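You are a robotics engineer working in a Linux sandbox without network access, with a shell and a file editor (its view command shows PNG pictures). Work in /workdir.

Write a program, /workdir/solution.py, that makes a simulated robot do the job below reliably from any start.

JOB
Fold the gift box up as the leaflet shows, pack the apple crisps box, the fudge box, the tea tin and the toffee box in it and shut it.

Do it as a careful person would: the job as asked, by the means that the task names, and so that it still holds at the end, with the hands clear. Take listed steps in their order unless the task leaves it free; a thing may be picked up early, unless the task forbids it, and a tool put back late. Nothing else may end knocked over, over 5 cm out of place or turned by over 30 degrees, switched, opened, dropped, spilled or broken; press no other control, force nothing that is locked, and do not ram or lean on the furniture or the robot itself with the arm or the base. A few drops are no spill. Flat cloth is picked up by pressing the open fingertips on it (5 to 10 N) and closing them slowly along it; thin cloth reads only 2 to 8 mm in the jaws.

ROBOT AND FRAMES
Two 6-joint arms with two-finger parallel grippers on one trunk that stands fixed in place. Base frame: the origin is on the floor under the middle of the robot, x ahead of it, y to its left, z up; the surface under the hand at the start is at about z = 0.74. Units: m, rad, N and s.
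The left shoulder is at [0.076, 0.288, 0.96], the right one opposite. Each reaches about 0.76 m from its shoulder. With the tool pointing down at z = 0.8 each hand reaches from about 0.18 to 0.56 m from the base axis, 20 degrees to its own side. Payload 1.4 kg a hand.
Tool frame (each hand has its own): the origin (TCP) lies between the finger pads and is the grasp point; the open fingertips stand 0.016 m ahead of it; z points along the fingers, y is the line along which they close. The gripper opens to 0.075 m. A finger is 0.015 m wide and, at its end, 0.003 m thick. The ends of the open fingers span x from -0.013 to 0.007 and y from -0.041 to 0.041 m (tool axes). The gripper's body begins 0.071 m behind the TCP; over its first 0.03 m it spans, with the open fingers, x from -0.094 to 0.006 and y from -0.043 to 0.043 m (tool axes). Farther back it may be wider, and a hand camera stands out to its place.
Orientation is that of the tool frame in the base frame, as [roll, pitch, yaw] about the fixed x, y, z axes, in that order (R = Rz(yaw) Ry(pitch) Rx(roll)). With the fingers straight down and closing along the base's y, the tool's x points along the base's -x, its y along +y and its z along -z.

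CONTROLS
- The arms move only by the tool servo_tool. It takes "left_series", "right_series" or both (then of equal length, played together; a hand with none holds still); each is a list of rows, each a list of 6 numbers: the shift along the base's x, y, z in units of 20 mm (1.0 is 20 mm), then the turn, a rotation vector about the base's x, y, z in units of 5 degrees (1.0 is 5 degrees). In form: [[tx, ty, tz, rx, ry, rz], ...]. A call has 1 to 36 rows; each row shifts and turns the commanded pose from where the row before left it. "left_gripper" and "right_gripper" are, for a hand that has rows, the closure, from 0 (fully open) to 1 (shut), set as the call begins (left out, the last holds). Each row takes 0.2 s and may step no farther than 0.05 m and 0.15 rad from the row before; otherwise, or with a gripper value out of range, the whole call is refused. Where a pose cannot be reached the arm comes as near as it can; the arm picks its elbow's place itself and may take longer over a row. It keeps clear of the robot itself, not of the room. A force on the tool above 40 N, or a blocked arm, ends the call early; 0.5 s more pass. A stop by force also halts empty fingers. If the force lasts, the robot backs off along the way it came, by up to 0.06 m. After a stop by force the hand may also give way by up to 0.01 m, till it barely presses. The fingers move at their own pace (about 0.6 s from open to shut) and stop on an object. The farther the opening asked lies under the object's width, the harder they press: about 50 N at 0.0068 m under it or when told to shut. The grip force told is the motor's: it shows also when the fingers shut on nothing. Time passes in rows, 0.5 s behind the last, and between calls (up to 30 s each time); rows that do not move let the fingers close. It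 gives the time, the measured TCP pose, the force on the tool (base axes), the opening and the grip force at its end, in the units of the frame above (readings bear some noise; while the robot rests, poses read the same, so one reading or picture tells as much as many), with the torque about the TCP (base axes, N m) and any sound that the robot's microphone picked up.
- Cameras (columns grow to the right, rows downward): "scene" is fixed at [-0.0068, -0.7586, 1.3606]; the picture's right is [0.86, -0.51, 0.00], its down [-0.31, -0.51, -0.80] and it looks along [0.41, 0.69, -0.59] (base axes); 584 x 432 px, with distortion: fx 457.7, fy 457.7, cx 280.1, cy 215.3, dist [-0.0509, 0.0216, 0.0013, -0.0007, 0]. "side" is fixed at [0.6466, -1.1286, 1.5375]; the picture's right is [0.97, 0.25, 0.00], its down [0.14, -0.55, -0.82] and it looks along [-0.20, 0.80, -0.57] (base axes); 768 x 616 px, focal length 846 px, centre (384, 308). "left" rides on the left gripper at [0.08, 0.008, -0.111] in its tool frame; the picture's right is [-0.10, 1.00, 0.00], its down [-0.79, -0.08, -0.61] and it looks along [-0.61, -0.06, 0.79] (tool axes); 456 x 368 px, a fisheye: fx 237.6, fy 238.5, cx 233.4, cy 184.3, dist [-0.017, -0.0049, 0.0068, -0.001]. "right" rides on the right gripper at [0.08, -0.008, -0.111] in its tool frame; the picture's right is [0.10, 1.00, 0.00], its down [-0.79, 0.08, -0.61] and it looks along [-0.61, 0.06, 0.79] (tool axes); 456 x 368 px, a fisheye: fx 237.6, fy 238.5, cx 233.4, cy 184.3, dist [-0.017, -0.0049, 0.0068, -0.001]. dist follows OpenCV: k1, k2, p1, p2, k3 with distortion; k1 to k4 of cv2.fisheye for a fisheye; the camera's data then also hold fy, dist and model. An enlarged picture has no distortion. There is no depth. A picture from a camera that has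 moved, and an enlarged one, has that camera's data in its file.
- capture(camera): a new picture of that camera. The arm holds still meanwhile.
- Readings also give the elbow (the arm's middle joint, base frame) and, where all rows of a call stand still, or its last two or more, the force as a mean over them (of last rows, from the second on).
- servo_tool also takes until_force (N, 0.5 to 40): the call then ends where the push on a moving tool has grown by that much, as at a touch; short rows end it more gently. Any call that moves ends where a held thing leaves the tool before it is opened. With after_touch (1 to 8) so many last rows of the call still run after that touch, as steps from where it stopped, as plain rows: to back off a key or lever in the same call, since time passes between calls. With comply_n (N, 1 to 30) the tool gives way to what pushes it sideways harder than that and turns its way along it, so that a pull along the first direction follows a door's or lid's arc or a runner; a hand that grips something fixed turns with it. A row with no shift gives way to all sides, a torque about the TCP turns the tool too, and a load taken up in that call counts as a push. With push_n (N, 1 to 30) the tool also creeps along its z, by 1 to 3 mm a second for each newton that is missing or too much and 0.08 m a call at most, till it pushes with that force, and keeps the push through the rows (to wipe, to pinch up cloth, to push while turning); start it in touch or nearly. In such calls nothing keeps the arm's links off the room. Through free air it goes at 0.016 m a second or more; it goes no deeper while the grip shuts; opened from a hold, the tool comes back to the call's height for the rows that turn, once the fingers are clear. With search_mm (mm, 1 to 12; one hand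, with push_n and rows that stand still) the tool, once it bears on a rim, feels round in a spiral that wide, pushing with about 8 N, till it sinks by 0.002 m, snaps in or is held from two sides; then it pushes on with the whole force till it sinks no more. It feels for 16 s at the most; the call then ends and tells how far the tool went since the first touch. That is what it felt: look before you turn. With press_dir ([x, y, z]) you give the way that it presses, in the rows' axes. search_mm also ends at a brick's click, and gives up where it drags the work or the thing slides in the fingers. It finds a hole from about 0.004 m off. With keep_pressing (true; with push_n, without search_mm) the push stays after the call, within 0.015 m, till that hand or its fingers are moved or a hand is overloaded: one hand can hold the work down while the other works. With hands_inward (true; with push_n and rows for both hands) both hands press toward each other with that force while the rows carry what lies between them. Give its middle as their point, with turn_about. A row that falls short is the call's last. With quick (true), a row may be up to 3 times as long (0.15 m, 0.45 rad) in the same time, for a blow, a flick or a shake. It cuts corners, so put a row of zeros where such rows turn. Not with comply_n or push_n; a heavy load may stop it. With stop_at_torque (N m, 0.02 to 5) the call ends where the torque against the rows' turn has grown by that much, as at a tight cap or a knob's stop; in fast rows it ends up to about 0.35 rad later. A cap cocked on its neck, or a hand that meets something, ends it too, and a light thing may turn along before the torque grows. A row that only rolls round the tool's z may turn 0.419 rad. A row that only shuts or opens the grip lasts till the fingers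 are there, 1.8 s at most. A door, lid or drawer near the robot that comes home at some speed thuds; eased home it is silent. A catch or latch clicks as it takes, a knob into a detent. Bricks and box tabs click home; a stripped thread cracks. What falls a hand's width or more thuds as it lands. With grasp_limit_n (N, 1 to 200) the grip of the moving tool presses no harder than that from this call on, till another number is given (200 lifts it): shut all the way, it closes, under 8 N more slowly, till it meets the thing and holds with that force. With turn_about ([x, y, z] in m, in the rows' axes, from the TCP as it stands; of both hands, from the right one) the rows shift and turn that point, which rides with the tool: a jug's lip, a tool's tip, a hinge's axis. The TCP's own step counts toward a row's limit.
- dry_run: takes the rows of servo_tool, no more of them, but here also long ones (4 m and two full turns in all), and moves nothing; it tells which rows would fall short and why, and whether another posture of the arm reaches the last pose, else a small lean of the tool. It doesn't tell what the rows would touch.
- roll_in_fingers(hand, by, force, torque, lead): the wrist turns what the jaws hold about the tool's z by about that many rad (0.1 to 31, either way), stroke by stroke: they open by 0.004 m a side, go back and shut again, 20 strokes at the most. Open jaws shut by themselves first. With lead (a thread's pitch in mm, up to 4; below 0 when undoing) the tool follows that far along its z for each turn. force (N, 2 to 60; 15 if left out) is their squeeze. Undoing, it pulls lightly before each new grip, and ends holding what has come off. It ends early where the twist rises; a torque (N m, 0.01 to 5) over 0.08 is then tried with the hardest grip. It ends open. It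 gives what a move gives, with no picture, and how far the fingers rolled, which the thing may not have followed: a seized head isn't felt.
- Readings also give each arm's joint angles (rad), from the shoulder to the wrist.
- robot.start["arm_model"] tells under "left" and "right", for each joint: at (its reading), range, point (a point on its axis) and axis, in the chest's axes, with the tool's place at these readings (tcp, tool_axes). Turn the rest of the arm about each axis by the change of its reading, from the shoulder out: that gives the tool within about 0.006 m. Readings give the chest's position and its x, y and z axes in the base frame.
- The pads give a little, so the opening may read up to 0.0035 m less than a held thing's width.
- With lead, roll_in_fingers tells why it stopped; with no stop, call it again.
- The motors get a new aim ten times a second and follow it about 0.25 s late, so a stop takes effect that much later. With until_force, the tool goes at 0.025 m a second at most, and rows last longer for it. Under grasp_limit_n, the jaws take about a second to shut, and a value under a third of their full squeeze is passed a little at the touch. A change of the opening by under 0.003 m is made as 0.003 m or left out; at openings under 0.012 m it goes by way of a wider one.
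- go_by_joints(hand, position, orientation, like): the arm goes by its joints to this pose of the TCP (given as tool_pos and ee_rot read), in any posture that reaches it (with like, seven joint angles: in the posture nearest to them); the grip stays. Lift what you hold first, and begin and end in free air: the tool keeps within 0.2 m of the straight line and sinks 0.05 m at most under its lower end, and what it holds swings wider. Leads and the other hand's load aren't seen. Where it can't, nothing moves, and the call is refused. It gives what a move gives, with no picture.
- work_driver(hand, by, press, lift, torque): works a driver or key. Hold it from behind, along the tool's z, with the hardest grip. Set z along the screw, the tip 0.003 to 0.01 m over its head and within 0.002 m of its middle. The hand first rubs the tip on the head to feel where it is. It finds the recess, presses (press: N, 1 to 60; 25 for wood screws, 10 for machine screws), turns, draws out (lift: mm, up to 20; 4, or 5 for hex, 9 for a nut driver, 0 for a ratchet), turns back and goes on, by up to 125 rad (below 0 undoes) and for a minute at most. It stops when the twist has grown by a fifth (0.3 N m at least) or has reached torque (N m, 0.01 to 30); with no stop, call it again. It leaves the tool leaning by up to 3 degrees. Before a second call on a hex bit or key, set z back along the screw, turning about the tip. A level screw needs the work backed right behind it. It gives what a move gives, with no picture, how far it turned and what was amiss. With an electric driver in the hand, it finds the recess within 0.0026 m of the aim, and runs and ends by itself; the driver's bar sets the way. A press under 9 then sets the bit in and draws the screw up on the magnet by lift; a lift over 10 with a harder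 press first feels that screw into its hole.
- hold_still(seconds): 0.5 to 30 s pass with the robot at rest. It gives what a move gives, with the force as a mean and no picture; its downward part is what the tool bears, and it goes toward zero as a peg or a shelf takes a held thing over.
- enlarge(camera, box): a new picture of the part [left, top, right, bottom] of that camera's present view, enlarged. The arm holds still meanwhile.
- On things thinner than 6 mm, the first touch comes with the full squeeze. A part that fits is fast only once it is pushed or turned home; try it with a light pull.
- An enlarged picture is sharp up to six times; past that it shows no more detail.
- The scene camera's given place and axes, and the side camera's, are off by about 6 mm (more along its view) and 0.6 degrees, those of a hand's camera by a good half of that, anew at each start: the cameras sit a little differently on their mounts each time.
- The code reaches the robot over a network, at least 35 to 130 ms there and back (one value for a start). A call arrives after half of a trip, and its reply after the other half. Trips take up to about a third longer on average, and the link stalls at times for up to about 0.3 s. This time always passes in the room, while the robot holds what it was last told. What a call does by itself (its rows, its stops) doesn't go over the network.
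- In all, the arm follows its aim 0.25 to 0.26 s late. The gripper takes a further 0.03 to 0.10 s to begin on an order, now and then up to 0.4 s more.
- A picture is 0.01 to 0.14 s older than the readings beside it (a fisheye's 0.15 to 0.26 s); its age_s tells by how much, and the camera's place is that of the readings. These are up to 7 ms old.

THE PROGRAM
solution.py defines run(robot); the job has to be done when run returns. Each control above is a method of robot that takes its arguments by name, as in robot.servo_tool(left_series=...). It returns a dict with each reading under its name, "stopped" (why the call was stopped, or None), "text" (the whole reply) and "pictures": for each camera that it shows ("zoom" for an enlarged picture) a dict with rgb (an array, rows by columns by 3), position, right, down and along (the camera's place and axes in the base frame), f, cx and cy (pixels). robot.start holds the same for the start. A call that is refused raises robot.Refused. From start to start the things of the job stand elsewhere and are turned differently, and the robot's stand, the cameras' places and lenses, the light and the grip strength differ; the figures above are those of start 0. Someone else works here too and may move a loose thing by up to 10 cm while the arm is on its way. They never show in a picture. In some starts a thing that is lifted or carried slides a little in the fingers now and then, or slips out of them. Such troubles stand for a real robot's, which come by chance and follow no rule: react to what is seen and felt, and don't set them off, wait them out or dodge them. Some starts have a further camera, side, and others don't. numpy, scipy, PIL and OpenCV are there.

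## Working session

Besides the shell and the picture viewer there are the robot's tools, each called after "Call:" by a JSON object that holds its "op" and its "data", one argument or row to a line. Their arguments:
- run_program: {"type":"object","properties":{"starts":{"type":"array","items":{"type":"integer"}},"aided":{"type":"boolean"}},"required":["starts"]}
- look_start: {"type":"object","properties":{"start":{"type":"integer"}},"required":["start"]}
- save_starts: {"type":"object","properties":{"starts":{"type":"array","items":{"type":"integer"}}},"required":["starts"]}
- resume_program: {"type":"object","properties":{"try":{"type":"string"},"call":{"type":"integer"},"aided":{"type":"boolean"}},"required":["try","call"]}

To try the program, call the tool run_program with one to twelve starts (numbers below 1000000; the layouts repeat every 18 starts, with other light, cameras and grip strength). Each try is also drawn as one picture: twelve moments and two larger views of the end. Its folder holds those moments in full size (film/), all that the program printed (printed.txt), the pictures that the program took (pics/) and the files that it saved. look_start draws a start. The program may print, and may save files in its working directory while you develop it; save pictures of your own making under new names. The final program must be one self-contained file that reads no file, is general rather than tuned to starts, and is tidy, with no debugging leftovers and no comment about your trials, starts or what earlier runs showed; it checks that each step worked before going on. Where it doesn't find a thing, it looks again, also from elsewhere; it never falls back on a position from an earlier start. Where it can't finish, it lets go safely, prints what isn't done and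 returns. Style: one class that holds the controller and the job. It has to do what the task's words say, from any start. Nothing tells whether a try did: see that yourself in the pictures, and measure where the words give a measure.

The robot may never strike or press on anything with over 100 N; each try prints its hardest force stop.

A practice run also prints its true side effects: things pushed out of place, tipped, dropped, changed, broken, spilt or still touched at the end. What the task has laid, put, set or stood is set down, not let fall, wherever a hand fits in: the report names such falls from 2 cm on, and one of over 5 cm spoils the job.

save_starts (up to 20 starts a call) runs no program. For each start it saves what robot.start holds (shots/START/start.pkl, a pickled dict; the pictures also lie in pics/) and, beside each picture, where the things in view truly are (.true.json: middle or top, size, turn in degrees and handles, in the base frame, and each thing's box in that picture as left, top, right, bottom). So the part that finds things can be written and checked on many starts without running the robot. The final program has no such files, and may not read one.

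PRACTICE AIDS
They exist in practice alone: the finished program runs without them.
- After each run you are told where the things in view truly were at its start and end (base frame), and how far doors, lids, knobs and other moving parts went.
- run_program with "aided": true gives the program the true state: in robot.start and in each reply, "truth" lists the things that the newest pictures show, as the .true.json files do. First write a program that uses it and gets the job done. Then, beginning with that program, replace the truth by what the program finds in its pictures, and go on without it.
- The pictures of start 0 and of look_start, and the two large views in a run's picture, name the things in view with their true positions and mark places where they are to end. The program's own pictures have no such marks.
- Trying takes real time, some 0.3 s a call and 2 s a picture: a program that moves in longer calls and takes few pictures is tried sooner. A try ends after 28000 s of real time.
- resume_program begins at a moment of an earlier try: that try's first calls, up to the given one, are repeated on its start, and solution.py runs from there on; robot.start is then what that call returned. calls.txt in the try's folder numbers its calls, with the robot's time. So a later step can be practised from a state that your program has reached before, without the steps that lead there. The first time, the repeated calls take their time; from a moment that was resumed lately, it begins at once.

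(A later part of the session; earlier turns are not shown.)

```bash
cd /workdir && cat src/p0_head.py src/p1_arm.py
```

```text
"""Fold a die-cut gift box, pack four items in it and shut it.

Lengths are in mm, forces in N, moments in N m and angles in degrees (joint angles in rad).
The world frame is the robot's base frame with z = 0 on the table. The box frame has its origin in
the middle of the box's floor, u toward the lid, v to the left and z up. A pose is a pair: the point
between the fingertips and the rotation matrix of the tool.
"""
import itertools

import cv2
import numpy as np
from scipy.ndimage import map_coordinates
from scipy.optimize import least_squares
from scipy.spatial.distance import cdist
from scipy.spatial.transform import Rotation

X, Y, Z = np.eye(3)
SIDE = {'left': 1, 'right': -1}
OTHER = {'left': 'right', 'right': 'left'}

# The robot. Points of the hand are given in the tool's axes, from between the fingertips.
TABLE = np.array([0, 0, 740.0])
TCP_TO_TIP = 16.0
FULL_GAP = 75.0
SHOULDER = {hand: np.array([60, 300.0 * side, 220]) for hand, side in SIDE.items()}
UPPER_ARM, FOREARM, WRIST_LINK = 264.0, 252.3, 74.0
WRIST = np.array([-44.4, 0, -182.0])
PALM_EDGE = np.array([6, 0, -83.0])
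HULL = np.array([[x, y * side, z] for side in (-1, 1) for x, y, z in
                 ((102, 26, -116), (102, 26, -156), (-95, 62, -76), (7, 62, -76), (0, 40, 0))])
JOINT_LOW = np.array([-2.58, -1.535, 0.0, -1.294, -1.535, -2.059])
JOINT_HIGH = np.array([2.58, 2.059, 2.81, 1.776, 1.535, 2.059])
JOINT_STIFFNESS = np.array([80, 80, 80, 10, 10, 10.0])
# Expected size of an arm's errors: joint zeros, base shift and turn, camera shift and turn.
ARM_ERRORS = np.array([0.02, 0.02, 0.02, 0.05, 0.05, 0.05, 12, 12, 6, 0.01, 0.01, 0.01,
                       2.5, 2.5, 2.5, 0.007, 0.007, 0.007])
SCENE_ERRORS = np.array([6, 6, 6, 0.008, 0.008, 0.008])
# From where the left hand looks at the blank to calibrate itself: the angles of tilt(), height, and u aimed at.
CALIBRATION_POSES = (
    (55, -20, 30, 100, 40), (45, 5, 10, 150, 60), (20, -25, 35, 160, 90), (0, -30, -10, 160, 120),
    (0, 5, 0, 100, 40), (-20, 0, 50, 120, 40), (-40, -40, 10, 120, 130), (-60, 12, 28, 100, 20),
    (-70, -15, 0, 170, 80), (-85, 10, 45, 100, 20), (-95, -35, 30, 150, 110), (-110, -10, 10, 110, 40),
)

# The blank's left half: name -> (parent, point of the crease, axis that folds it up, outline).
CARD = 3.0
PANELS = {
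    'floor': (None, None, None, [(-61.5, 0), (-61.5, 103), (61.5, 103), (61.5, 0)]),
    'front': ('floor', (-61.5, 0), Y, [(-113.5, 0), (-116.5, 7), (-123.5, 10), (-123.5, 100), (-61.5, 100),
                                       (-61.5, 0)]),
    'back': ('floor', (61.5, 0), -Y, [(61.5, 0), (61.5, 100), (124.7, 100), (124.7, 0)]),
    'lid': ('back', (124.7, 0), -Y, [(124.7, 0), (124.7, 92.5), (244.1, 92.5), (244.1, 0)]),
    'flap': ('lid', (244.1, 0), -Y, [(244.1, 0), (244.1, 87), (280, 87), (294, 81), (300, 67), (300, 0)]),
    'wing': ('lid', (0, 92.5), X, [(127, 92.5), (130, 104), (138, 118), (155, 133), (178, 146), (218, 146),
                                   (235.5, 92.5)]),
    'front ear': ('front', (0, 100), X, [(-121.5, 100), (-120, 133), (-105.5, 156.5), (-68, 156.5), (-65, 153),
                                         (-65, 100)]),
    'back ear': ('back', (0, 100), X, [(121.5, 100), (120, 133), (105.5, 156.5), (68, 156.5), (65, 153),
                                       (65, 100)]),
    'outer': ('floor', (0, 103), X, [(-62.5, 103), (-62.5, 166.3), (62.5, 166.3), (62.5, 103)]),
    'ridge': ('outer', (0, 166.3), X, [(-58, 166.3), (-58, 173.1), (58, 173.1), (58, 166.3)]),
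    'inner': ('ridge', (0, 173.1), X, [(-58, 173.1), (-55.7, 233.5), (-44, 233.5), (-42, 237), (-22, 237),
                                       (-20, 233.5), (20, 233.5), (22, 237), (42, 237), (44, 233.5),
                                       (55.7, 233.5), (58, 173.1)]),
}
ACROSS = ('floor', 'front', 'back', 'lid', 'flap')
FRONT_CREASE = np.array([-61.5, 0, 1.5])
BACK_CREASE = np.array([61.5, 0, 1.5])
LID_CREASE = np.array([61.5, 0, 64.7])
SIDE_CREASE = np.array([103, 1.5])
EAR_CREASE, EAR_LENGTH, WALL_HEIGHT, LID_LENGTH = 100.0, 57.0, 63.3, 119.4
# Where the box is brought to, so that both hands reach its side walls: x, y and heading.
WORKPLACE = np.array([415.0, 0, 0])

# In packing order: name -> (length, width and height; range of hue in degrees; least saturation).
ITEMS = {
    'apple crisps box': ((70, 44, 30), (72, 118), 0.2),
    'fudge box': ((68, 42, 26), (325, 362), 0.15),
    'tea tin': ((62, 44, 32), (202, 232), 0.23),
    'toffee box': ((66, 40, 24), (14, 29), 0.4),
}
ITEM_SQUEEZE = 5
CUBE = np.array([[x, y, z] for x in (-0.5, 0.5) for y in (-0.5, 0.5) for z in (0, 1)])


def sin(angle):
    return np.sin(np.radians(angle))


def cos(angle):
    return np.cos(np.radians(angle))


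def arc(angle):
    """The unit vector of a plane at this angle."""
    return np.array([cos(angle), sin(angle)])


def unit(vector):
    return np.asarray(vector, float) / np.linalg.norm(vector)


def spin(vector):
    """The matrix of a rotation vector in rad."""
    x, y, z = vector
    size = np.sqrt(x * x + y * y + z * z) + 1e-12
    cross = np.array([[0, -z, y], [z, 0, -x], [-y, x, 0]]) / size
    return np.eye(3) + np.sin(size) * cross + (1 - np.cos(size)) * cross @ cross


def turn(axis, angle):
    return spin(np.radians(angle) * np.asarray(axis, float))


def between(first, second):
    """The rotation vector that leads from one orientation to another."""
    return Rotation.from_matrix(second @ first.T).as_rotvec()


def tilt(body=0, back=0, left=0):
    """Fingers down, the gripper's body toward that bearing, the top leant toward +u and then toward +v."""
    return turn(X, -left) @ turn(Y, back) @ turn(Z, body) @ np.diag([-1.0, 1, -1])


def fingertip(orientation, toward, gap):
    """The tip of the finger that lies toward a direction, as a point of the hand."""
    return Y * np.sign(orientation[:, 1] @ toward) * gap / 2


def shifted(pose, shift):
    return pose[0] + shift, pose[1]


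def backed(pose, distance):
    """The pose drawn back along the fingers."""
    return pose[0] - pose[1][:, 2] * distance, pose[1]


def rim_points():
    """Points round each half panel: its number, the point, the edge's direction, and whether it is straight there."""
    points = []
    for half, (*_, outline) in enumerate(2 * list(PANELS.values())):
        corners = np.c_[outline, np.zeros(len(outline))]
        for start, end in zip(corners, np.roll(corners, -1, axis=0)):
            length = np.linalg.norm(end - start)
            points += [(half, start + unit(end - start) * way, unit(end - start), 2 < way < length - 2)
                       for way in np.arange(0, length, 4)]
    return [np.array(column) for column in zip(*points)]


RIM_HALF, RIM, RIM_ALONG, RIM_STRAIGHT = rim_points()


class GiftBoxJob:
    """The controller of the two arms and the job that it does."""

    def __init__(self, robot):
        self.robot = robot
        self.reply = robot.start
        self.errors = {hand: np.zeros(18) for hand in SIDE}
        self.scene_error = np.zeros(6)
        self.command = {hand: self.reading(hand) for hand in SIDE}
        self.adrift = set(SIDE)
        self.clicks = 0
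        self.box = np.zeros(3)
        self.first_place = np.zeros(3)
        self.folds = {}
        self.items = {}
        self.ears = {}
        self.anchor = None

    # ---------------------------------------------------------------- kinematics

    @staticmethod
    def links(hand, joints):
        """The joints' places and axes, and the pose of the tool."""
        heading = spin(Z * joints[0])
        shoulder = SHOULDER[hand] + heading[:, 0] * 20
        elbow = shoulder + heading @ spin(Y * joints[1])[:, 2] * UPPER_ARM
        pitch = elbow + heading @ spin(Y * joints[1:3].sum())[:, 2] * FOREARM
        pitched = heading @ spin(Y * joints[1:4].sum())
        wrist = pitch + pitched[:, 2] * WRIST_LINK
        tool = pitched @ spin(X * joints[4]) @ spin(Z * joints[5])
        places = np.array([SHOULDER[hand], shoulder, elbow, pitch, wrist, wrist])
        axes = np.array([Z, heading[:, 1], heading[:, 1], heading[:, 1], pitched[:, 0], tool[:, 2]])
        return places, axes, (wrist - tool @ WRIST, tool)

    @staticmethod
    def solve(hand, pose):
        """The joint angles of a pose, and by how much the arm could stretch farther."""
        wrist = pose[0] + pose[1] @ WRIST - SHOULDER[hand]
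        heading = np.arctan2(wrist[1], wrist[0])
        tool = spin(-Z * heading) @ pose[1]
        yaw = -np.arcsin(np.clip(tool[1, 2], -1, 1))
        pitch = np.arctan2(tool[0, 2], tool[2, 2]) % (2 * np.pi)
        rest = (spin(Y * pitch) @ spin(X * yaw)).T @ tool
        out = np.hypot(*wrist[:2]) - 20 - WRIST_LINK * np.sin(pitch)
        up = wrist[2] - WRIST_LINK * np.cos(pitch)
        bend = (out ** 2 + up ** 2 - UPPER_ARM ** 2 - FOREARM ** 2) / (2 * UPPER_ARM * FOREARM)
        elbow = np.arccos(np.clip(bend, -1, 1))
        shoulder = np.arctan2(out, up) - np.arctan2(FOREARM * np.sin(elbow), UPPER_ARM + FOREARM * np.cos(elbow))
        joints = [heading, shoulder, elbow, pitch - shoulder - elbow, yaw, np.arctan2(rest[1, 0], rest[0, 0])]
        return np.array(joints), UPPER_ARM + FOREARM - np.hypot(out, up)

    def truly(self, hand, reading, errors=None):
        """Where the tool is when the motors read this pose."""
        errors = self.errors[hand] if errors is None else errors
        tip, tool = self.links(hand, self.solve(hand, reading)[0] + errors[:6])[2]
        base = spin(errors[9:12])
        return SHOULDER[hand] + base @ (tip - SHOULDER[hand]) + errors[6:9], base @ tool

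    def motors(self, hand, pose):
        """What the motors read when the tool truly has this pose, and the stretch that is left."""
        errors = self.errors[hand]
        base = spin(errors[9:12]).T
        tip = SHOULDER[hand] + base @ (pose[0] - errors[6:9] - SHOULDER[hand])
        joints, stretch = self.solve(hand, (tip, base @ pose[1]))
        return joints - errors[:6], stretch

    def room(self, hand, pose):
        """Margins to the joints' ends, the full stretch and the robot's stand; below zero is too near."""
        joints, stretch = self.motors(hand, pose)
        tip, tool = self.links(hand, joints)[2]
        hull = tip + HULL @ tool.T
        plate = np.maximum(hull[:, 0] - 195, hull[:, 2] - 120)
        column = np.linalg.norm((hull - SHOULDER[hand])[:, :2], axis=1) - 85
        ends = np.r_[joints - JOINT_LOW, JOINT_HIGH - joints] - 0.04
        return np.r_[ends, (stretch - 5) / 150, plate / 150, column / 150]

    def reachable(self, hand, pose):
        """The pose, leant about the fingertips by as little as the arm needs."""
        tip, tool = pose
        for _ in range(30):
            margins = self.room(hand, (tip, tool))
            short = margins < 0
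            if not short.any():
                break
            slopes = np.array([(self.room(hand, (tip, spin(axis * 0.01) @ tool)) - margins)[short] / 0.01
                               for axis in (X, Y, Z)]).T
            lean = np.linalg.solve(slopes.T @ slopes + 0.02 * np.eye(3), slopes.T @ (0.004 - margins[short]))
            tool = spin(lean * min(1, 0.05 / (np.linalg.norm(lean) + 1e-9))) @ tool
        return tip, tool

    # ---------------------------------------------------------------- poses in the box's frame

    def axes(self):
        return turn(Z, self.box[2])

    def world(self, point):
        return np.r_[self.box[:2], 0] + self.axes() @ np.asarray(point, float)

    def local(self, point):
        return self.axes().T @ (point - np.r_[self.box[:2], 0])

    def at(self, point, orientation, part=(0, 0, 0)):
        """The pose that puts a part of the hand on a point of the box's frame."""
        tool = self.axes() @ orientation
        return self.world(point) - tool @ np.asarray(part, float), tool

    def hinged(self, pose, point, axis, angle):
        """The pose swung about a line of the box's frame."""
        centre, swing = self.world(point), turn(self.axes() @ axis, angle)
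        return centre + swing @ (pose[0] - centre), swing @ pose[1]

    def loaded(self, hand, pose, force, moment=(0, 0, 0), part=(0, 0, 0)):
        """The command at which the soft arm, held at the pose, exerts this force and moment."""
        pose = self.reachable(hand, pose)
        joints = self.solve(hand, pose)[0]
        places, axes, _ = self.links(hand, joints)
        levers = (pose[0] + pose[1] @ np.asarray(part, float) - places) / 1000
        torques = np.cross(axes, levers) @ self.axes() @ force + axes @ self.axes() @ moment
        return self.links(hand, joints + torques / JOINT_STIFFNESS)[2]

    def press(self, hand, point, orientation, force, part=(0, 0, 0), moment=(0, 0, 0)):
        return self.loaded(hand, self.at(point, orientation, part), force, moment, part)

    # ---------------------------------------------------------------- readings and moves

    def reading(self, hand):
        tool = Rotation.from_euler('xyz', self.reply[hand + '_ee_rot']).as_matrix()
        return np.array(self.reply[hand + '_tool_pos']) * 1000 - TABLE + tool[:, 2] * TCP_TO_TIP, tool

    def pose(self, hand):
        return self.truly(hand, self.reading(hand))

    def aim(self, hand):
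        return self.truly(hand, self.command[hand])

    def tip(self, hand, part=(0, 0, 0)):
        """Where a part of the hand is, in the box's frame."""
        tip, tool = self.pose(hand)
        return self.local(tip + tool @ np.asarray(part, float))

    def gap(self, hand):
        return self.reply[hand + '_opening'] * 1000

    def rows(self, ways, step):
        """The hands' ways, kept abreast, as poses of the motors that lie one row apart."""
        last = {hand: self.aim(hand) for hand in ways}
        rows = {hand: [] for hand in ways}
        for index in range(max(map(len, ways.values()))):
            goal = {hand: way[min(index, len(way) - 1)] for hand, way in ways.items()}
            goal = {hand: self.reachable(hand, pose) for hand, pose in goal.items()}
            swing = {hand: between(last[hand][1], goal[hand][1]) for hand in ways}
            count = max(max(np.linalg.norm(goal[hand][0] - last[hand][0]) / step,
                            np.linalg.norm(swing[hand]) / 0.12, 1) for hand in ways)
            for share in np.linspace(0, 1, int(np.ceil(count)) + 1)[1:]:
                for hand, (tip, tool) in last.items():
                    pose = tip + (goal[hand][0] - tip) * share, spin(swing[hand] * share) @ tool
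                    rows[hand].append(self.links(hand, self.motors(hand, pose)[0])[2])
            last = goal
        return rows

    def series(self, hand, poses):
        """Poses of the motors as rows of servo_tool."""
        chain = [backed(pose, TCP_TO_TIP) for pose in [self.command[hand]] + poses]
        return [np.r_[(b[0] - a[0]) / 20, np.degrees(between(a[1], b[1])) / 5].tolist()
                for a, b in zip(chain, chain[1:])]

    def play(self, ways, gaps=None, step=15, squeeze=None):
        """Move the hands together through their poses. Returns whether they went all the way."""
        rows = self.rows(ways, step)
        options = {hand + '_gripper': float(1 - gap / FULL_GAP) for hand, gap in (gaps or {}).items()}
        if squeeze:
            options['grasp_limit_n'] = squeeze
        while any(rows.values()):
            before = dict(self.command)
            now = {hand: poses[:36] for hand, poses in rows.items()}
            options.update({hand + '_series': self.series(hand, poses) for hand, poses in now.items()})
            self.reply, options = self.robot.servo_tool(**options), {}
            self.clicks += self.reply['text'].count('click')
            self.adrift |= {hand for hand in rows if hand + ' hand out of reach' in self.reply['text']}
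            stop = self.reply['stopped']
            if not stop:
                self.command.update({hand: poses[-1] for hand, poses in now.items()})
                rows = {hand: poses[36:] for hand, poses in rows.items()}
                continue
            # A stop makes both commands the measured poses, so a hand that held still must press anew.
            self.command = {hand: self.reading(hand) for hand in SIDE}
            self.adrift = set(SIDE)
            rest = {hand: [self.truly(hand, before[hand])] for hand in SIDE if hand not in rows}
            if 'left the tool' not in stop:
                if rest:
                    self.play(rest)
                return False
            row = int(stop.split('row ')[1].split()[0])
            for hand, poses in rows.items():
                rest[hand] = [self.truly(hand, pose) for pose in poses[min(row, len(poses)) - 1:]]
            rows = self.rows(rest, step)
        return True

    def move(self, hand, way, gap=None, **options):
        return self.play({hand: way}, None if gap is None else {hand: gap}, **options)

    def grip(self, hand, gap, rows=3, **options):
        self.move(hand, [self.aim(hand)] * rows, gap, **options)
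        return self.gap(hand)

    def sweep(self, hand, start, goal):
        """A straight way for the fingertips along which the tool turns as the joints do."""
        start, goal = self.reachable(hand, start), self.reachable(hand, goal)
        first, last = self.solve(hand, start)[0], self.solve(hand, goal)[0]
        count = int(max(np.linalg.norm(goal[0] - start[0]) / 34, np.abs(last - first).max() / 0.115)) + 2
        return [(start[0] + (goal[0] - start[0]) * share, self.links(hand, first + (last - first) * share)[2][1])
                for share in np.linspace(0, 1, count)[1:-1]] + [goal]

    def travel(self, hand, *poses, gap=None):
        """Go through free air, with a short rest at each pose so that no corner is cut."""
        way, last = [], self.aim(hand)
        for pose in poses:
            way += self.sweep(hand, last, pose) + [pose]
            last = pose
        self.require(self.move(hand, way, gap, step=35), 'the %s hand met something on its way' % hand)
        if hand in self.adrift or np.linalg.norm(self.reading(hand)[0] - self.command[hand][0]) > 7:
            self.realign(hand)

    def realign(self, hand):
        """Make the robot's commanded pose the one that is kept here again."""
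        tcp, tool = backed(self.command[hand], TCP_TO_TIP)
        #D print('    realign', hand, np.round(self.reading(hand)[0] - self.command[hand][0]), hand in self.adrift)
        try:
            self.reply = self.robot.go_by_joints(hand=hand, position=((tcp + TABLE) / 1000).tolist(),
                                                 orientation=Rotation.from_matrix(tool).as_euler('xyz').tolist())
        except self.robot.Refused:
            self.command[hand] = self.reading(hand)
        self.adrift.discard(hand)

    def settle(self, hand, pose, gap=None):
        """Come to a pose in free air, and make up for what friction leaves of the way."""
        self.move(hand, [pose, pose], gap)
        for _ in range(2):
            miss = pose[0] - self.pose(hand)[0]
            if 1.5 < np.linalg.norm(miss) < 16:
                self.move(hand, [shifted(self.aim(hand), miss)])

    @staticmethod
    def require(condition, trouble):
        if not condition:
            raise RuntimeError(trouble)
```

```bash
cd /workdir && for k in 2 15 17 11; do echo "=== $k"; grep -n -A60 "outer up" runs/100_start$k/printed.txt | cut -c1-260 | head -46; done; ls runs/100_start17/state_* runs/100_start11/state_*
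```

```text
=== 2
85:  [420] outer up: lbe=91 lfe=89 liw=9 llw=-4 low=84 lwt=67 rbe=90 rfe=89 row=42 rwt=41 | err 2 3 -1.4 tilt 0 gaps 41.8 2.3
86-  [425] rolled: lbe=90 lfe=90 liw=77 low=88 lwt=77 rbe=89 rfe=89 row=42 rwt=41 | err 3 3 -1.4 tilt 0 gaps 29.3 2.3
87-  [429] squeezed: lbe=90 lfe=90 liw=111 low=90 lwt=70 rbe=89 rfe=89 row=42 rwt=41 | err 3 3 -1.4 tilt 0 gaps 9.0 2.3
88-    at l tip [ 26.  102.2  28.4] F [-0.5  0.5  1.8] gap 9.0
89-  [432] pressed 9: lbe=90 lfe=90 liw=110 low=90 lwt=70 rbe=89 rfe=89 row=42 rwt=41 | err 3 3 -1.4 tilt 0 gaps 9.3 2.3
90-    at l tip [-41.3 102.5  68.8] F [-2.3  0.9 11.4] gap 9.3
91-  [434] pressed 14: lbe=90 lfe=90 liw=109 low=90 lwt=71 rbe=89 rfe=89 row=42 rwt=41 | err 3 3 -1.4 tilt 0 gaps 9.3 2.3
92-    at l tip [-41.  102.   68.5] F [-3.1  2.  14.5] gap 9.3
93-  [436] pressed 19: lbe=90 lfe=90 liw=103 low=90 lwt=78 rbe=89 rfe=89 row=42 rwt=41 | err 3 3 -1.4 tilt 0 gaps 9.3 2.3
94-    at l tip [-41.  102.4  67. ] F [-2.4  0.8 17.4] gap 9.3
95-  [438] pressed 22: lbe=90 lfe=90 liw=100 low=90 lwt=80 rbe=89 rfe=89 row=42 rwt=41 | err 3 3 -1.4 tilt 0 gaps 9.3 2.3
96-    at l tip [-41.2 102.2  66.4] F [-2.4  2.  19.6] gap 9.3
97-  [442] latched 2: lbe=90 lfe=90 liw=99 low=90 lwt=81 rbe=89 rfe=89 row=42 rwt=41 | err 3 3 -1.4 tilt 0 gaps 30.4 2.3
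98-  [450] fit r n 355 414 -9 -2.5 moved 3 3 -1.7 outer-1=36(0) | err 0.3 -1.4 0.2 bw=91 fw=91 lbe=90 lfe=90 liw=100 low=90 lwt=81
99-  [454] funnel: lbe=90 lfe=90 liw=100 low=90 lwt=81 rbe=89 rfe=89 row=76 rwt=48 | err 0 -1 0.2 tilt 0 gaps 8.7 58.0
100:  [458] outer up: lbe=90 lfe=90 liw=100 low=90 lwt=81 rbe=90 rfe=90 riw=3 row=90 rwt=64 | err 1 -1 0.2 tilt 0 gaps 8.7 42.0
101-  [463] rolled: lbe=90 lfe=90 liw=100 low=90 lwt=81 rbe=90 rfe=90 riw=54 row=89 rwt=98 | err 2 -1 1.2 tilt 0 gaps 8.7 29.9
102-  [467] squeezed: lbe=90 lfe=90 liw=100 low=90 lwt=81 rbe=90 rfe=90 riw=110 row=90 rwt=70 | err 3 -1 2.2 tilt 0 gaps 8.7 9.0
103-    at r tip [  22.2 -100.1   29.7] F [-3.7 -5.2  3.9] gap 9.0
104-  [470] pressed 9: lbe=90 lfe=90 liw=100 low=90 lwt=81 rbe=90 rfe=90 riw=103 row=90 rwt=78 | err 3 -1 2.2 tilt 0 gaps 8.7 9.0
105-    at r tip [ -43.3 -101.7   68.7] F [-1.4 -1.6  8.6] gap 9.0
106-  [472] pressed 14: lbe=90 lfe=90 liw=100 low=90 lwt=81 rbe=90 rfe=90 riw=102 row=90 rwt=78 | err 3 -1 2.2 tilt 0 gaps 8.7 9.0
107-    at r tip [ -43.4 -102.2   68.2] F [-1.9 -0.7 13. ] gap 9.0
108-  [474] pressed 19: lbe=90 lfe=90 liw=100 low=90 lwt=81 rbe=90 rfe=90 riw=102 row=90 rwt=78 | err 3 -1 2.2 tilt 0 gaps 8.7 9.0
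109-    at r tip [ -43.6 -102.2   67.7] F [-1.6 -1.4 18.2] gap 9.0
110-  [476] pressed 22: lbe=90 lfe=90 liw=100 low=90 lwt=81 rbe=90 rfe=90 riw=101 row=90 rwt=79 | err 3 -1 2.2 tilt 0 gaps 8.7 9.0
111-    at r tip [ -43.9 -101.6   67.4] F [-1.2 -1.1 19.5] gap 9.0
112-  [478] pressed 18: lbe=90 lfe=90 liw=100 low=90 lwt=81 rbe=90 rfe=90 riw=90 row=90 rwt=90 | err 3 -1 2.2 tilt 0 gaps 8.7 12.8
113-    at r tip [ -44.3 -100.3   66.1] F [-0.6  0.9 15.7] gap 12.8
114-  [482] latched 2: lbe=90 lfe=90 liw=100 low=90 lwt=81 rbe=90 rfe=90 riw=89 row=90 rwt=90 | err 3 -1 2.2 tilt 0 gaps 8.7 29.9
115-  [487] tray: lfe=90 liw=99 low=90 lwt=80 rfe=90 riw=89 row=90 rwt=90 | err 2 -1 0.2 tilt 0 gaps 29.6 29.9
116-== roll_sides  call 487  t=850
117-  [492] fit l n 198 418 -9 -2.3 moved 4 -0 0.2  | err -2.2 -0.7 -0.0 bw=89 fw=91 lbe=90 lfe=90 liw=99 low=90 lwt=80
118-  [496] sight apple crisps box misfit 0.019 [302. 446. 124.] true [0.304, 0.447, 0.755] -55.0 0 gaps 75.1 74.5
119-  [499] sight apple crisps box misfit 0.016 [302. 445. 124.] true [0.304, 0.447, 0.755] -55.0 0 gaps 75.1 74.5
120-  [507] sight apple crisps box misfit 0.017 [302. 446. 124.] true [0.305, 0.447, 0.755] -56.0 0 gaps 42.9 74.5
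121-  [514] set down: bw=89 fw=91 lbe=90 lfe=90 liw=99 low=90 lwt=80 riw=89 | err -2 -1 -0.0 tilt 0 gaps 42.9 74.5
122-    down l tip [31.3 43.2 22.9] F [-0.   0.6  0.9] gap 42.9
123-  [519] fit l n 198 421 -8 -2.5 moved 3 1 -0.3  | err -3.0 -1.6 -0.7 bw=89 fw=91 lbe=90 lfe=90 liw=99 low=90 lwt=80
124-  seen apple crisps box 0.36263722
125-  [522] packed: bw=89 fw=91 lbe=90 lfe=90 liw=99 low=90 lwt=80 | err -3 -2 -0.7 tilt 0 gaps 75.1 74.5
126-  [526] sight fudge box misfit 0.017 [411. 476. 126.] true [0.413, 0.477, 0.753] -54.0 0 gaps 75.1 74.5
127-  [529] sight fudge box misfit 0.014 [411. 475. 125.] true [0.413, 0.477, 0.753] -54.0 0 gaps 75.1 74.5
128-  [536] sight fudge box misfit 0.014 [410. 476. 125.] true [0.412, 0.477, 0.753] -55.0 0 gaps 41.2 74.5
129-  [543] set down: bw=89 fw=91 liw=99 rbe=90 rfe=90 riw=88 row=90 rwt=92 | err -3 -2 -0.7 tilt 0 gaps 41.2 74.5
130-    down l tip [ 31.5 -36.8  23.9] F [-0.3 -0.2  4.1] gap 41.2
=== 15
95:  [442] outer up: lbe=90 lfe=90 liw=10 llw=-5 low=85 lwt=64 rbe=90 rfe=90 row=41 rwt=41 | err 1 3 -1.5 tilt 0 gaps 42.0 2.4
96-  [447] rolled: lbe=90 lfe=90 liw=74 low=88 lwt=78 rbe=89 rfe=89 row=41 rwt=41 | err 2 3 -1.5 tilt 0 gaps 30.6 2.1
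97-  [450] squeezed: lbe=90 lfe=90 liw=111 low=90 lwt=69 rbe=89 rfe=89 row=41 rwt=41 | err 1 3 -1.5 tilt 0 gaps 8.7 2.1
98-    at l tip [ 23.8 101.2  26.8] F [-1.7  2.9  2.2] gap 8.7
99-  [453] pressed 9: lbe=90 lfe=90 liw=110 low=90 lwt=70 rbe=89 rfe=89 row=41 rwt=41 | err 1 3 -1.5 tilt 0 gaps 9.3 2.1
100-    at l tip [-40.9 101.6  69.8] F [-2.6  1.8 10.6] gap 9.3
101-  [455] pressed 14: lbe=90 lfe=90 liw=108 low=90 lwt=72 rbe=89 rfe=89 row=41 rwt=41 | err 1 3 -1.5 tilt 0 gaps 9.3 2.1
102-    at l tip [-40.9 102.1  69.2] F [-2.8  0.8 13.7] gap 9.3
103-  [457] pressed 19: lbe=90 lfe=90 liw=102 low=90 lwt=78 rbe=89 rfe=89 row=41 rwt=41 | err 1 3 -1.5 tilt 0 gaps 9.3 2.1
104-    at l tip [-40.9 101.9  67.9] F [-2.5  0.7 17.3] gap 9.3
105-  [459] pressed 22: lbe=90 lfe=90 liw=100 low=90 lwt=80 rbe=89 rfe=89 row=41 rwt=41 | err 1 3 -1.5 tilt 0 gaps 9.6 2.1
106-    at l tip [-40.9 101.9  67.5] F [-3.1  1.1 20.4] gap 9.6
107-  [463] latched 2: lbe=90 lfe=90 liw=98 low=90 lwt=81 rbe=89 rfe=89 row=41 rwt=41 | err 1 3 -1.5 tilt 0 gaps 30.6 2.1
108-  [471] fit r n 386 416 -6 -0.1 moved 2 1 -1.6 outer-1=34(0) | err -1.2 1.7 0.1 bw=91 fw=91 lbe=90 lfe=90 liw=99 low=90 lwt=81
109-  [475] funnel: lbe=90 lfe=90 liw=99 low=90 lwt=81 rbe=90 rfe=89 riw=2 row=77 rwt=50 | err -0 2 0.1 tilt 0 gaps 8.7 57.9
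110:  [479] outer up: lbe=90 lfe=90 liw=99 low=90 lwt=81 rbe=90 rfe=90 riw=4 row=90 rwt=65 | err 1 1 1.1 tilt 0 gaps 8.7 42.0
111-  [484] rolled: lbe=90 lfe=90 liw=99 low=90 lwt=81 rbe=90 rfe=90 riw=55 row=89 rwt=98 | err 2 1 1.1 tilt 0 gaps 8.7 30.6
112-  [488] squeezed: lbe=90 lfe=90 liw=99 low=90 lwt=81 rbe=90 rfe=90 riw=110 row=90 rwt=70 | err 3 2 2.1 tilt 0 gaps 8.7 9.0
113-    at r tip [ 21.7 -99.2  29.2] F [-1.9 -1.1  1. ] gap 9.0
114-  [491] pressed 9: lbe=90 lfe=90 liw=99 low=90 lwt=81 rbe=90 rfe=90 riw=102 row=90 rwt=79 | err 3 2 2.1 tilt 0 gaps 8.7 9.3
115-    at r tip [ -42.5 -100.6   70. ] F [-2.3 -0.   8.9] gap 9.3
116-  [493] pressed 14: lbe=90 lfe=90 liw=99 low=90 lwt=81 rbe=90 rfe=90 riw=100 row=90 rwt=81 | err 3 2 2.1 tilt 0 gaps 8.7 9.3
117-    at r tip [ -42.8 -100.8   69.1] F [-1.9  0.4 13.5] gap 9.3
118-  [497] latched 2: lbe=90 lfe=90 liw=99 low=90 lwt=81 rbe=90 rfe=90 riw=89 row=90 rwt=91 | err 3 2 2.1 tilt 0 gaps 8.7 30.3
119-  [502] tray: lfe=90 liw=99 low=90 lwt=80 rbe=90 riw=89 row=90 rwt=91 | err -0 1 0.1 tilt 0 gaps 29.7 30.3
120-== roll_sides  call 502  t=863
121-  [507] fit l n 192 417 -4 0.0 moved 1 1 0.2  | err -1.1 0.4 -0.1 bw=90 fw=91 lbe=90 lfe=90 liw=99 low=90 lwt=80
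122-  [511] sight apple crisps box misfit 0.021 [471. 484. 125.] true [0.472, 0.487, 0.755] -54.0 0 gaps 75.0 74.7
123-  [514] sight apple crisps box misfit 0.017 [471. 484. 125.] true [0.472, 0.487, 0.755] -54.0 0 gaps 75.0 74.7
124-  [521] sight apple crisps box misfit 0.019 [471. 484. 124.] true [0.472, 0.487, 0.755] -55.0 0 gaps 42.9 74.7
125-  [528] set down: bw=90 fw=91 lbe=90 lfe=90 liw=99 low=90 lwt=80 riw=89 | err -1 0 -0.1 tilt 0 gaps 42.9 74.7
126-    down l tip [32.5 44.8 20.3] F [-0.2 -0.2  0.5] gap 42.9
127-  [533] fit l n 186 419 -4 -0.3 moved 2 0 -0.3  | err -1.4 0.0 0.2 bw=90 fw=91 lbe=90 lfe=90 liw=99 low=90 lwt=80
128-  seen apple crisps box 0.31580955
129-  [536] packed: bw=90 fw=91 lbe=90 lfe=90 liw=99 low=90 lwt=80 | err -1 0 0.2 tilt 0 gaps 75.0 74.7
130-  [540] sight fudge box misfit 0.015 [369. 446. 133.] true [0.371, 0.449, 0.753] 133.0 0 gaps 75.0 74.7
131-  [543] sight fudge box misfit 0.012 [369. 445. 133.] true [0.371, 0.449, 0.753] 133.0 0 gaps 75.0 74.7
132-  [550] sight fudge box misfit 0.017 [369. 445. 132.] true [0.37, 0.449, 0.753] 133.0 0 gaps 41.1 74.7
133-  [558] set down: bw=90 fw=91 liw=99 rbe=90 rfe=90 riw=88 row=90 rwt=92 | err -1 0 0.2 tilt 0 gaps 41.1 74.7
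134-    down l tip [ 30.5 -37.   24.9] F [ 4.6 -5.4  2.7] gap 41.1
135-  [563] fit l n 192 421 -4 -0.2 moved 2 -0 0.1  | err -2.5 -0.6 0.1 bw=90 fw=91 lbe=90 lfe=90 liw=99 low=90 lwt=80
136-  seen fudge box 0.2906489
137-  [566] packed: bw=90 fw=91 lbe=90 lfe=90 liw=99 low=90 lwt=80 | err -2 -1 0.1 tilt 0 gaps 75.0 74.7
138-  [570] sight tea tin misfit 0.027 [ 369. -443.   57.] true [0.373, -0.431, 0.756] 57.0 0 gaps 75.0 74.7
139-  [573] sight tea tin misfit 0.027 [ 369. -443.   57.] true [0.373, -0.431, 0.756] 57.0 0 gaps 75.0 74.7
140-  [580] sight tea tin misfit 0.028 [ 369. -441.   58.] true [0.372, -0.43, 0.756] 57.0 0 gaps 75.0 43.8
=== 17
79:  [392] outer up: lbe=90 lfe=89 liw=8 low=82 lwt=69 rbe=90 rfe=90 row=41 rwt=42 | err -2 3 -1.3 tilt 0 gaps 41.5 2.4
80-  [397] rolled: lbe=90 lfe=90 liw=79 low=88 lwt=73 rbe=89 rfe=89 row=41 rwt=42 | err -1 2 -1.3 tilt 0 gaps 30.7 2.4
81-  [400] squeezed: lbe=90 lfe=90 liw=111 low=90 lwt=69 rbe=89 rfe=89 row=41 rwt=42 | err -1 2 -1.3 tilt 0 gaps 8.9 2.4
82-    at l tip [ 23.1 101.6  29.6] F [0.4 1.8 0.5] gap 8.9
83-  [403] pressed 9: lbe=90 lfe=90 liw=107 low=90 lwt=69 rbe=89 rfe=89 row=41 rwt=42 | err -1 2 -1.3 tilt 0 gaps 12.2 2.4
84-    at l tip [-40.3 101.1  69.8] F [-0.2  2.3  9.1] gap 12.2
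85-  [405] pressed 14: lbe=90 lfe=90 liw=107 low=90 lwt=70 rbe=89 rfe=89 row=41 rwt=42 | err -1 2 -1.3 tilt 0 gaps 11.8 2.4
86-    at l tip [-40.1 101.9  69.2] F [-1.3  0.8 12.2] gap 11.8
87-  [407] pressed 19: lbe=90 lfe=90 liw=108 low=90 lwt=70 rbe=89 rfe=89 row=41 rwt=42 | err -1 2 -1.3 tilt 0 gaps 11.5 2.4
88-    at l tip [-40.7 101.7  68.6] F [-0.2  0.1 16.4] gap 11.5
89-  [409] pressed 22: lbe=90 lfe=90 liw=108 low=90 lwt=70 rbe=89 rfe=89 row=41 rwt=42 | err -1 2 -1.3 tilt 0 gaps 11.4 2.4
90-    at l tip [-40.9 101.9  68.4] F [-0.7  0.7 19.9] gap 11.4
91-  [411] pressed 18: lbe=90 lfe=90 liw=108 low=90 lwt=70 rbe=89 rfe=89 row=41 rwt=42 | err -1 2 -1.3 tilt 0 gaps 13.9 2.4
92-    at l tip [-42.1 101.7  68.3] F [ 0.4  2.4 15.3] gap 13.9
93-  [413] pressed 18: lbe=90 lfe=90 liw=110 low=90 lwt=70 rbe=89 rfe=89 row=41 rwt=42 | err -1 2 -1.3 tilt 0 gaps 9.3 2.4
94-    at l tip [-41.1 102.   68.9] F [-2.5  2.7 17.8] gap 9.3
95-  [415] pressed 22: lbe=90 lfe=90 liw=110 low=90 lwt=70 rbe=89 rfe=89 row=41 rwt=42 | err -1 2 -1.3 tilt 0 gaps 9.5 2.4
96-    at l tip [-41.  102.2  68.7] F [-3.3  3.7 19.1] gap 9.5
97-  [417] pressed 20: lbe=90 lfe=90 liw=101 low=90 lwt=72 rbe=89 rfe=89 row=41 rwt=42 | err -1 2 -1.3 tilt 0 gaps 15.1 2.4
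98-    at l tip [-41.3 101.1  67.6] F [-1.   2.1 18.9] gap 15.1
99-  !! call 418 servo_tool stopped in row 7 (left hand): the held thing left the tool; the commanded pose is now the measured one []
100-  [421] squeezed: lbe=90 lfe=90 liw=112 low=90 lwt=68 rbe=89 rfe=89 row=41 rwt=42 | err -6 5 0.7 tilt 0 gaps 8.9 2.2
101-    at l tip [ 18.2 105.7  21.4] F [-0.6  1.8 -0.1] gap 8.9
102-  [424] pressed 9: lbe=90 lfe=90 liw=110 low=90 lwt=69 rbe=89 rfe=89 row=41 rwt=42 | err -6 5 0.7 tilt 0 gaps 10.2 2.4
103-    at l tip [-43.7 104.1  69.1] F [-2.7  4.8 17.5] gap 10.2
104-  [426] pressed 14: lbe=90 lfe=90 liw=110 low=90 lwt=69 rbe=89 rfe=89 row=41 rwt=42 | err -6 5 0.7 tilt 0 gaps 10.0 2.4
105-    at l tip [-43.5 104.9  68.5] F [-3.1  2.5 21.1] gap 10.0
106-  [428] pressed 19: lbe=90 lfe=90 liw=110 low=90 lwt=70 rbe=89 rfe=89 row=41 rwt=42 | err -5 5 0.7 tilt 0 gaps 9.2 2.4
107-    at l tip [-43.1 105.8  68.4] F [-3.2  4.4 22.9] gap 9.2
108-  [430] pressed 22: lbe=90 lfe=90 liw=110 low=90 lwt=70 rbe=89 rfe=89 row=41 rwt=42 | err -5 5 0.7 tilt 0 gaps 8.9 2.2
109-    at l tip [-43.9 105.6  67.8] F [-3.5  4.  27.8] gap 8.9
110-  [432] pressed 18: lbe=90 lfe=90 liw=109 low=90 lwt=70 rbe=89 rfe=89 row=41 rwt=42 | err -5 5 0.7 tilt 0 gaps 12.9 2.2
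111-    at l tip [-43.6 104.8  67.8] F [-2.8  1.5 23.8] gap 12.9
112-  [434] pressed 18: lbe=90 lfe=90 liw=109 low=90 lwt=69 rbe=89 rfe=89 row=41 rwt=42 | err -5 5 0.7 tilt 0 gaps 10.2 2.2
113-    at l tip [-43.7 105.   68.1] F [-4.5  5.2 25.6] gap 10.2
114-  [436] pressed 22: lbe=90 lfe=90 liw=110 low=90 lwt=69 rbe=89 rfe=89 row=41 rwt=42 | err -5 5 0.7 tilt 0 gaps 9.9 2.2
115-    at l tip [-43.5 105.4  67.9] F [-4.   4.4 27.7] gap 9.9
116-  [438] pressed 20: lbe=90 lfe=90 liw=108 low=90 lwt=71 rbe=89 rfe=89 row=41 rwt=42 | err -5 5 0.7 tilt 0 gaps 13.2 2.2
117-    at l tip [-43.8 104.5  67.7] F [-2.1  2.1 24.3] gap 13.2
118-  [441] latched 0: lbe=90 lfe=90 liw=108 low=90 lwt=71 rbe=89 rfe=89 row=41 rwt=42 | err -5 5 0.7 tilt 0 gaps 30.0 2.4
119-    realign left [-3.  1. -2.] True
120-  [446] fit l n 266 407 -4 1.9 moved -3 3 0.4  | err -0.8 1.6 0.3 bw=91 fw=91 rbe=89 rfe=89 row=41 rwt=42
121-  [450] funnel: lbe=90 lfe=90 liw=108 low=90 lwt=70 rbe=89 rfe=89 row=41 rwt=42 | err -1 2 0.3 tilt 0 gaps 58.0 2.4
122:  [454] outer up: lbe=90 lfe=90 liw=109 low=90 lwt=70 rbe=89 rfe=89 row=41 rwt=42 | err -1 1 -0.7 tilt 0 gaps 42.1 2.4
123-  [459] rolled: lbe=90 lfe=90 liw=109 low=90 lwt=70 rbe=89 rfe=89 row=41 rwt=42 | err -1 2 -0.7 tilt 0 gaps 31.0 2.4
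124-  [462] squeezed: lbe=90 lfe=90 liw=111 low=90 lwt=69 rbe=89 rfe=89 row=41 rwt=42 | err -1 2 -0.7 tilt 0 gaps 8.9 2.4
=== 11
79:  [396] outer up: lbe=90 lfe=90 liw=9 llw=-4 low=83 lwt=67 rbe=90 rfe=90 row=41 rwt=36 | err -1 1 -1.0 tilt 0 gaps 42.2 2.2
80-  [401] rolled: lbe=90 lfe=90 liw=82 low=88 lwt=69 rbe=90 rfe=90 row=41 rwt=36 | err -0 0 -2.0 tilt 0 gaps 30.7 2.2
81-  [404] squeezed: lbe=90 lfe=90 liw=111 low=90 lwt=69 rbe=90 rfe=90 row=41 rwt=36 | err -1 1 -1.0 tilt 0 gaps 8.9 2.2
82-    at l tip [25.3 99.3 28.5] F [ 1.5 -1.4  0.9] gap 8.9
83-  [407] pressed 9: lbe=90 lfe=90 liw=109 low=90 lwt=70 rbe=90 rfe=90 row=41 rwt=36 | err -1 0 -1.0 tilt 0 gaps 10.4 2.2
84-    at l tip [-38.4  99.3  69. ] F [-0.3  0.3  9.5] gap 10.4
85-  [409] pressed 14: lbe=90 lfe=90 liw=109 low=90 lwt=70 rbe=90 rfe=90 row=41 rwt=36 | err -1 0 -1.0 tilt 0 gaps 10.4 2.2
86-    at l tip [-38.3  99.6  68.2] F [-1.  -0.3 11.9] gap 10.4
87-  [411] pressed 19: lbe=90 lfe=90 liw=109 low=90 lwt=70 rbe=90 rfe=90 row=41 rwt=36 | err -1 0 -1.0 tilt 0 gaps 10.4 2.2
88-    at l tip [-39.   99.   67.5] F [-0.1  0.9 17. ] gap 10.4
89-  [413] pressed 22: lbe=90 lfe=90 liw=109 low=90 lwt=70 rbe=90 rfe=90 row=41 rwt=36 | err -1 0 -1.0 tilt 0 gaps 10.4 2.2
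90-    at l tip [-39.   99.6  67. ] F [-1.8  2.2 18.8] gap 10.4
91-  [415] pressed 18: lbe=90 lfe=90 liw=109 low=90 lwt=70 rbe=90 rfe=90 row=41 rwt=36 | err -1 0 -1.0 tilt 0 gaps 13.3 2.2
92-    at l tip [-39.4  98.7  66.9] F [-0.2 -0.5 15.4] gap 13.3
93-  [417] pressed 18: lbe=90 lfe=90 liw=111 low=90 lwt=69 rbe=90 rfe=90 row=41 rwt=36 | err -1 0 -1.0 tilt 0 gaps 8.9 2.2
94-    at l tip [-38.8 100.3  67.4] F [-1.3  2.  14. ] gap 8.9
95-  [419] pressed 22: lbe=90 lfe=90 liw=111 low=90 lwt=69 rbe=90 rfe=90 row=41 rwt=36 | err -1 0 -1.0 tilt 0 gaps 8.9 2.2
96-    at l tip [-38.8 100.6  66.9] F [-1.3  0.3 18.3] gap 8.9
97-  [421] pressed 20: lbe=90 lfe=90 liw=106 low=90 lwt=70 rbe=90 rfe=90 row=41 rwt=36 | err -1 0 -1.0 tilt 0 gaps 12.9 2.2
98-    at l tip [-39.5  99.   66.2] F [-1.  -1.1 17.8] gap 12.9
99-  [424] squeezed: lbe=90 lfe=90 liw=112 low=90 lwt=68 rbe=89 rfe=89 row=41 rwt=36 | err -3 3 -1.0 tilt 0 gaps 8.9 2.2
100-    at l tip [ 21.  102.8  23.5] F [-1.2  1.2  1. ] gap 8.9
101-  [427] pressed 9: lbe=90 lfe=90 liw=109 low=90 lwt=69 rbe=89 rfe=89 row=41 rwt=36 | err -3 3 -1.0 tilt 0 gaps 10.0 2.2
102-    at l tip [-41.8 101.9  68. ] F [-3.2  1.6 14.9] gap 10.0
103-  [429] pressed 14: lbe=90 lfe=90 liw=109 low=90 lwt=69 rbe=89 rfe=89 row=41 rwt=36 | err -3 3 -1.0 tilt 0 gaps 10.0 2.2
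104-    at l tip [-42.3 102.2  67.2] F [-1.4  0.9 20. ] gap 10.0
105-  [431] pressed 19: lbe=90 lfe=90 liw=110 low=90 lwt=69 rbe=89 rfe=89 row=41 rwt=36 | err -3 3 -1.0 tilt 0 gaps 10.0 2.2
106-    at l tip [-42.3 102.3  66.6] F [-2.2  1.8 24.1] gap 10.0
107-  [433] pressed 22: lbe=90 lfe=90 liw=110 low=90 lwt=70 rbe=89 rfe=89 row=41 rwt=36 | err -3 3 -1.0 tilt 0 gaps 8.9 2.2
108-    at l tip [-42.6 102.7  66.1] F [-3.8  1.8 26.1] gap 8.9
109-  [435] pressed 18: lbe=90 lfe=90 liw=107 low=90 lwt=70 rbe=89 rfe=89 row=41 rwt=36 | err -3 3 -1.0 tilt 0 gaps 12.9 2.2
110-    at l tip [-43.1 100.9  65.7] F [-2.8  0.2 20.9] gap 12.9
111-  [437] pressed 18: lbe=90 lfe=90 liw=107 low=90 lwt=70 rbe=89 rfe=89 row=41 rwt=36 | err -3 3 -1.0 tilt 0 gaps 11.5 2.2
112-    at l tip [-42.3 101.4  66.2] F [-4.1  3.3 21.4] gap 11.5
113-  [439] pressed 22: lbe=90 lfe=90 liw=107 low=90 lwt=70 rbe=89 rfe=89 row=41 rwt=36 | err -3 3 -1.0 tilt 0 gaps 11.5 2.2
114-    at l tip [-42.3 101.4  65.7] F [-3.7  2.4 26. ] gap 11.5
115-  [441] pressed 20: lbe=90 lfe=90 liw=108 low=90 lwt=70 rbe=89 rfe=89 row=41 rwt=36 | err -3 3 -1.0 tilt 0 gaps 11.5 2.2
116-    at l tip [-43.6 101.4  65.3] F [-2.6  0.9 23.3] gap 11.5
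117-  [444] latched 0: lbe=90 lfe=90 liw=99 low=89 lwt=68 rbe=90 rfe=90 row=41 rwt=36 | err -3 3 -1.0 tilt 0 gaps 29.6 2.2
118-  [448] fit l n 268 415 1 0.6 moved -1 3 -0.6  | err -1.3 -1.5 -0.4 bw=91 fw=91 lwt=41 rbe=90 rfe=90 row=41 rwt=36
119-  [452] funnel: lbe=89 lfe=89 liw=66 low=52 lwt=41 rbe=90 rfe=89 row=41 rwt=36 | err -1 -1 -0.4 tilt 0 gaps 57.7 2.2
120:  [456] outer up: lbe=90 lfe=90 liw=66 llw=-3 low=90 lwt=41 rbe=90 rfe=90 row=41 rwt=36 | err -1 -1 -0.4 tilt 0 gaps 41.8 2.2
121-  !! call 459 servo_tool stopped in row 3 (left hand): the held thing left the tool; the commanded pose is now the measured one []
122-  [462] rolled: lbe=90 lfe=90 liw=98 low=88 lwt=59 rbe=89 rfe=89 row=41 rwt=36 | err 0 -1 -0.4 tilt 0 gaps 27.4 2.2
123-  [465] squeezed: lbe=90 lfe=90 liw=118 low=90 lwt=62 rbe=89 rfe=89 row=41 rwt=36 | err -1 -1 -0.4 tilt 0 gaps 8.9 2.2
124-    at l tip [21.3 99.  26.8] F [-1.   0.8  1.2] gap 8.9
runs/100_start11/state_146.pkl
runs/100_start11/state_202.pkl
runs/100_start11/state_234.pkl
runs/100_start11/state_270.pkl
runs/100_start11/state_294.pkl
runs/100_start11/state_366.pkl
runs/100_start11/state_81.pkl
runs/100_start17/state_144.pkl
runs/100_start17/state_200.pkl
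runs/100_start17/state_232.pkl
runs/100_start17/state_266.pkl
runs/100_start17/state_290.pkl
runs/100_start17/state_362.pkl
runs/100_start17/state_81.pkl
```

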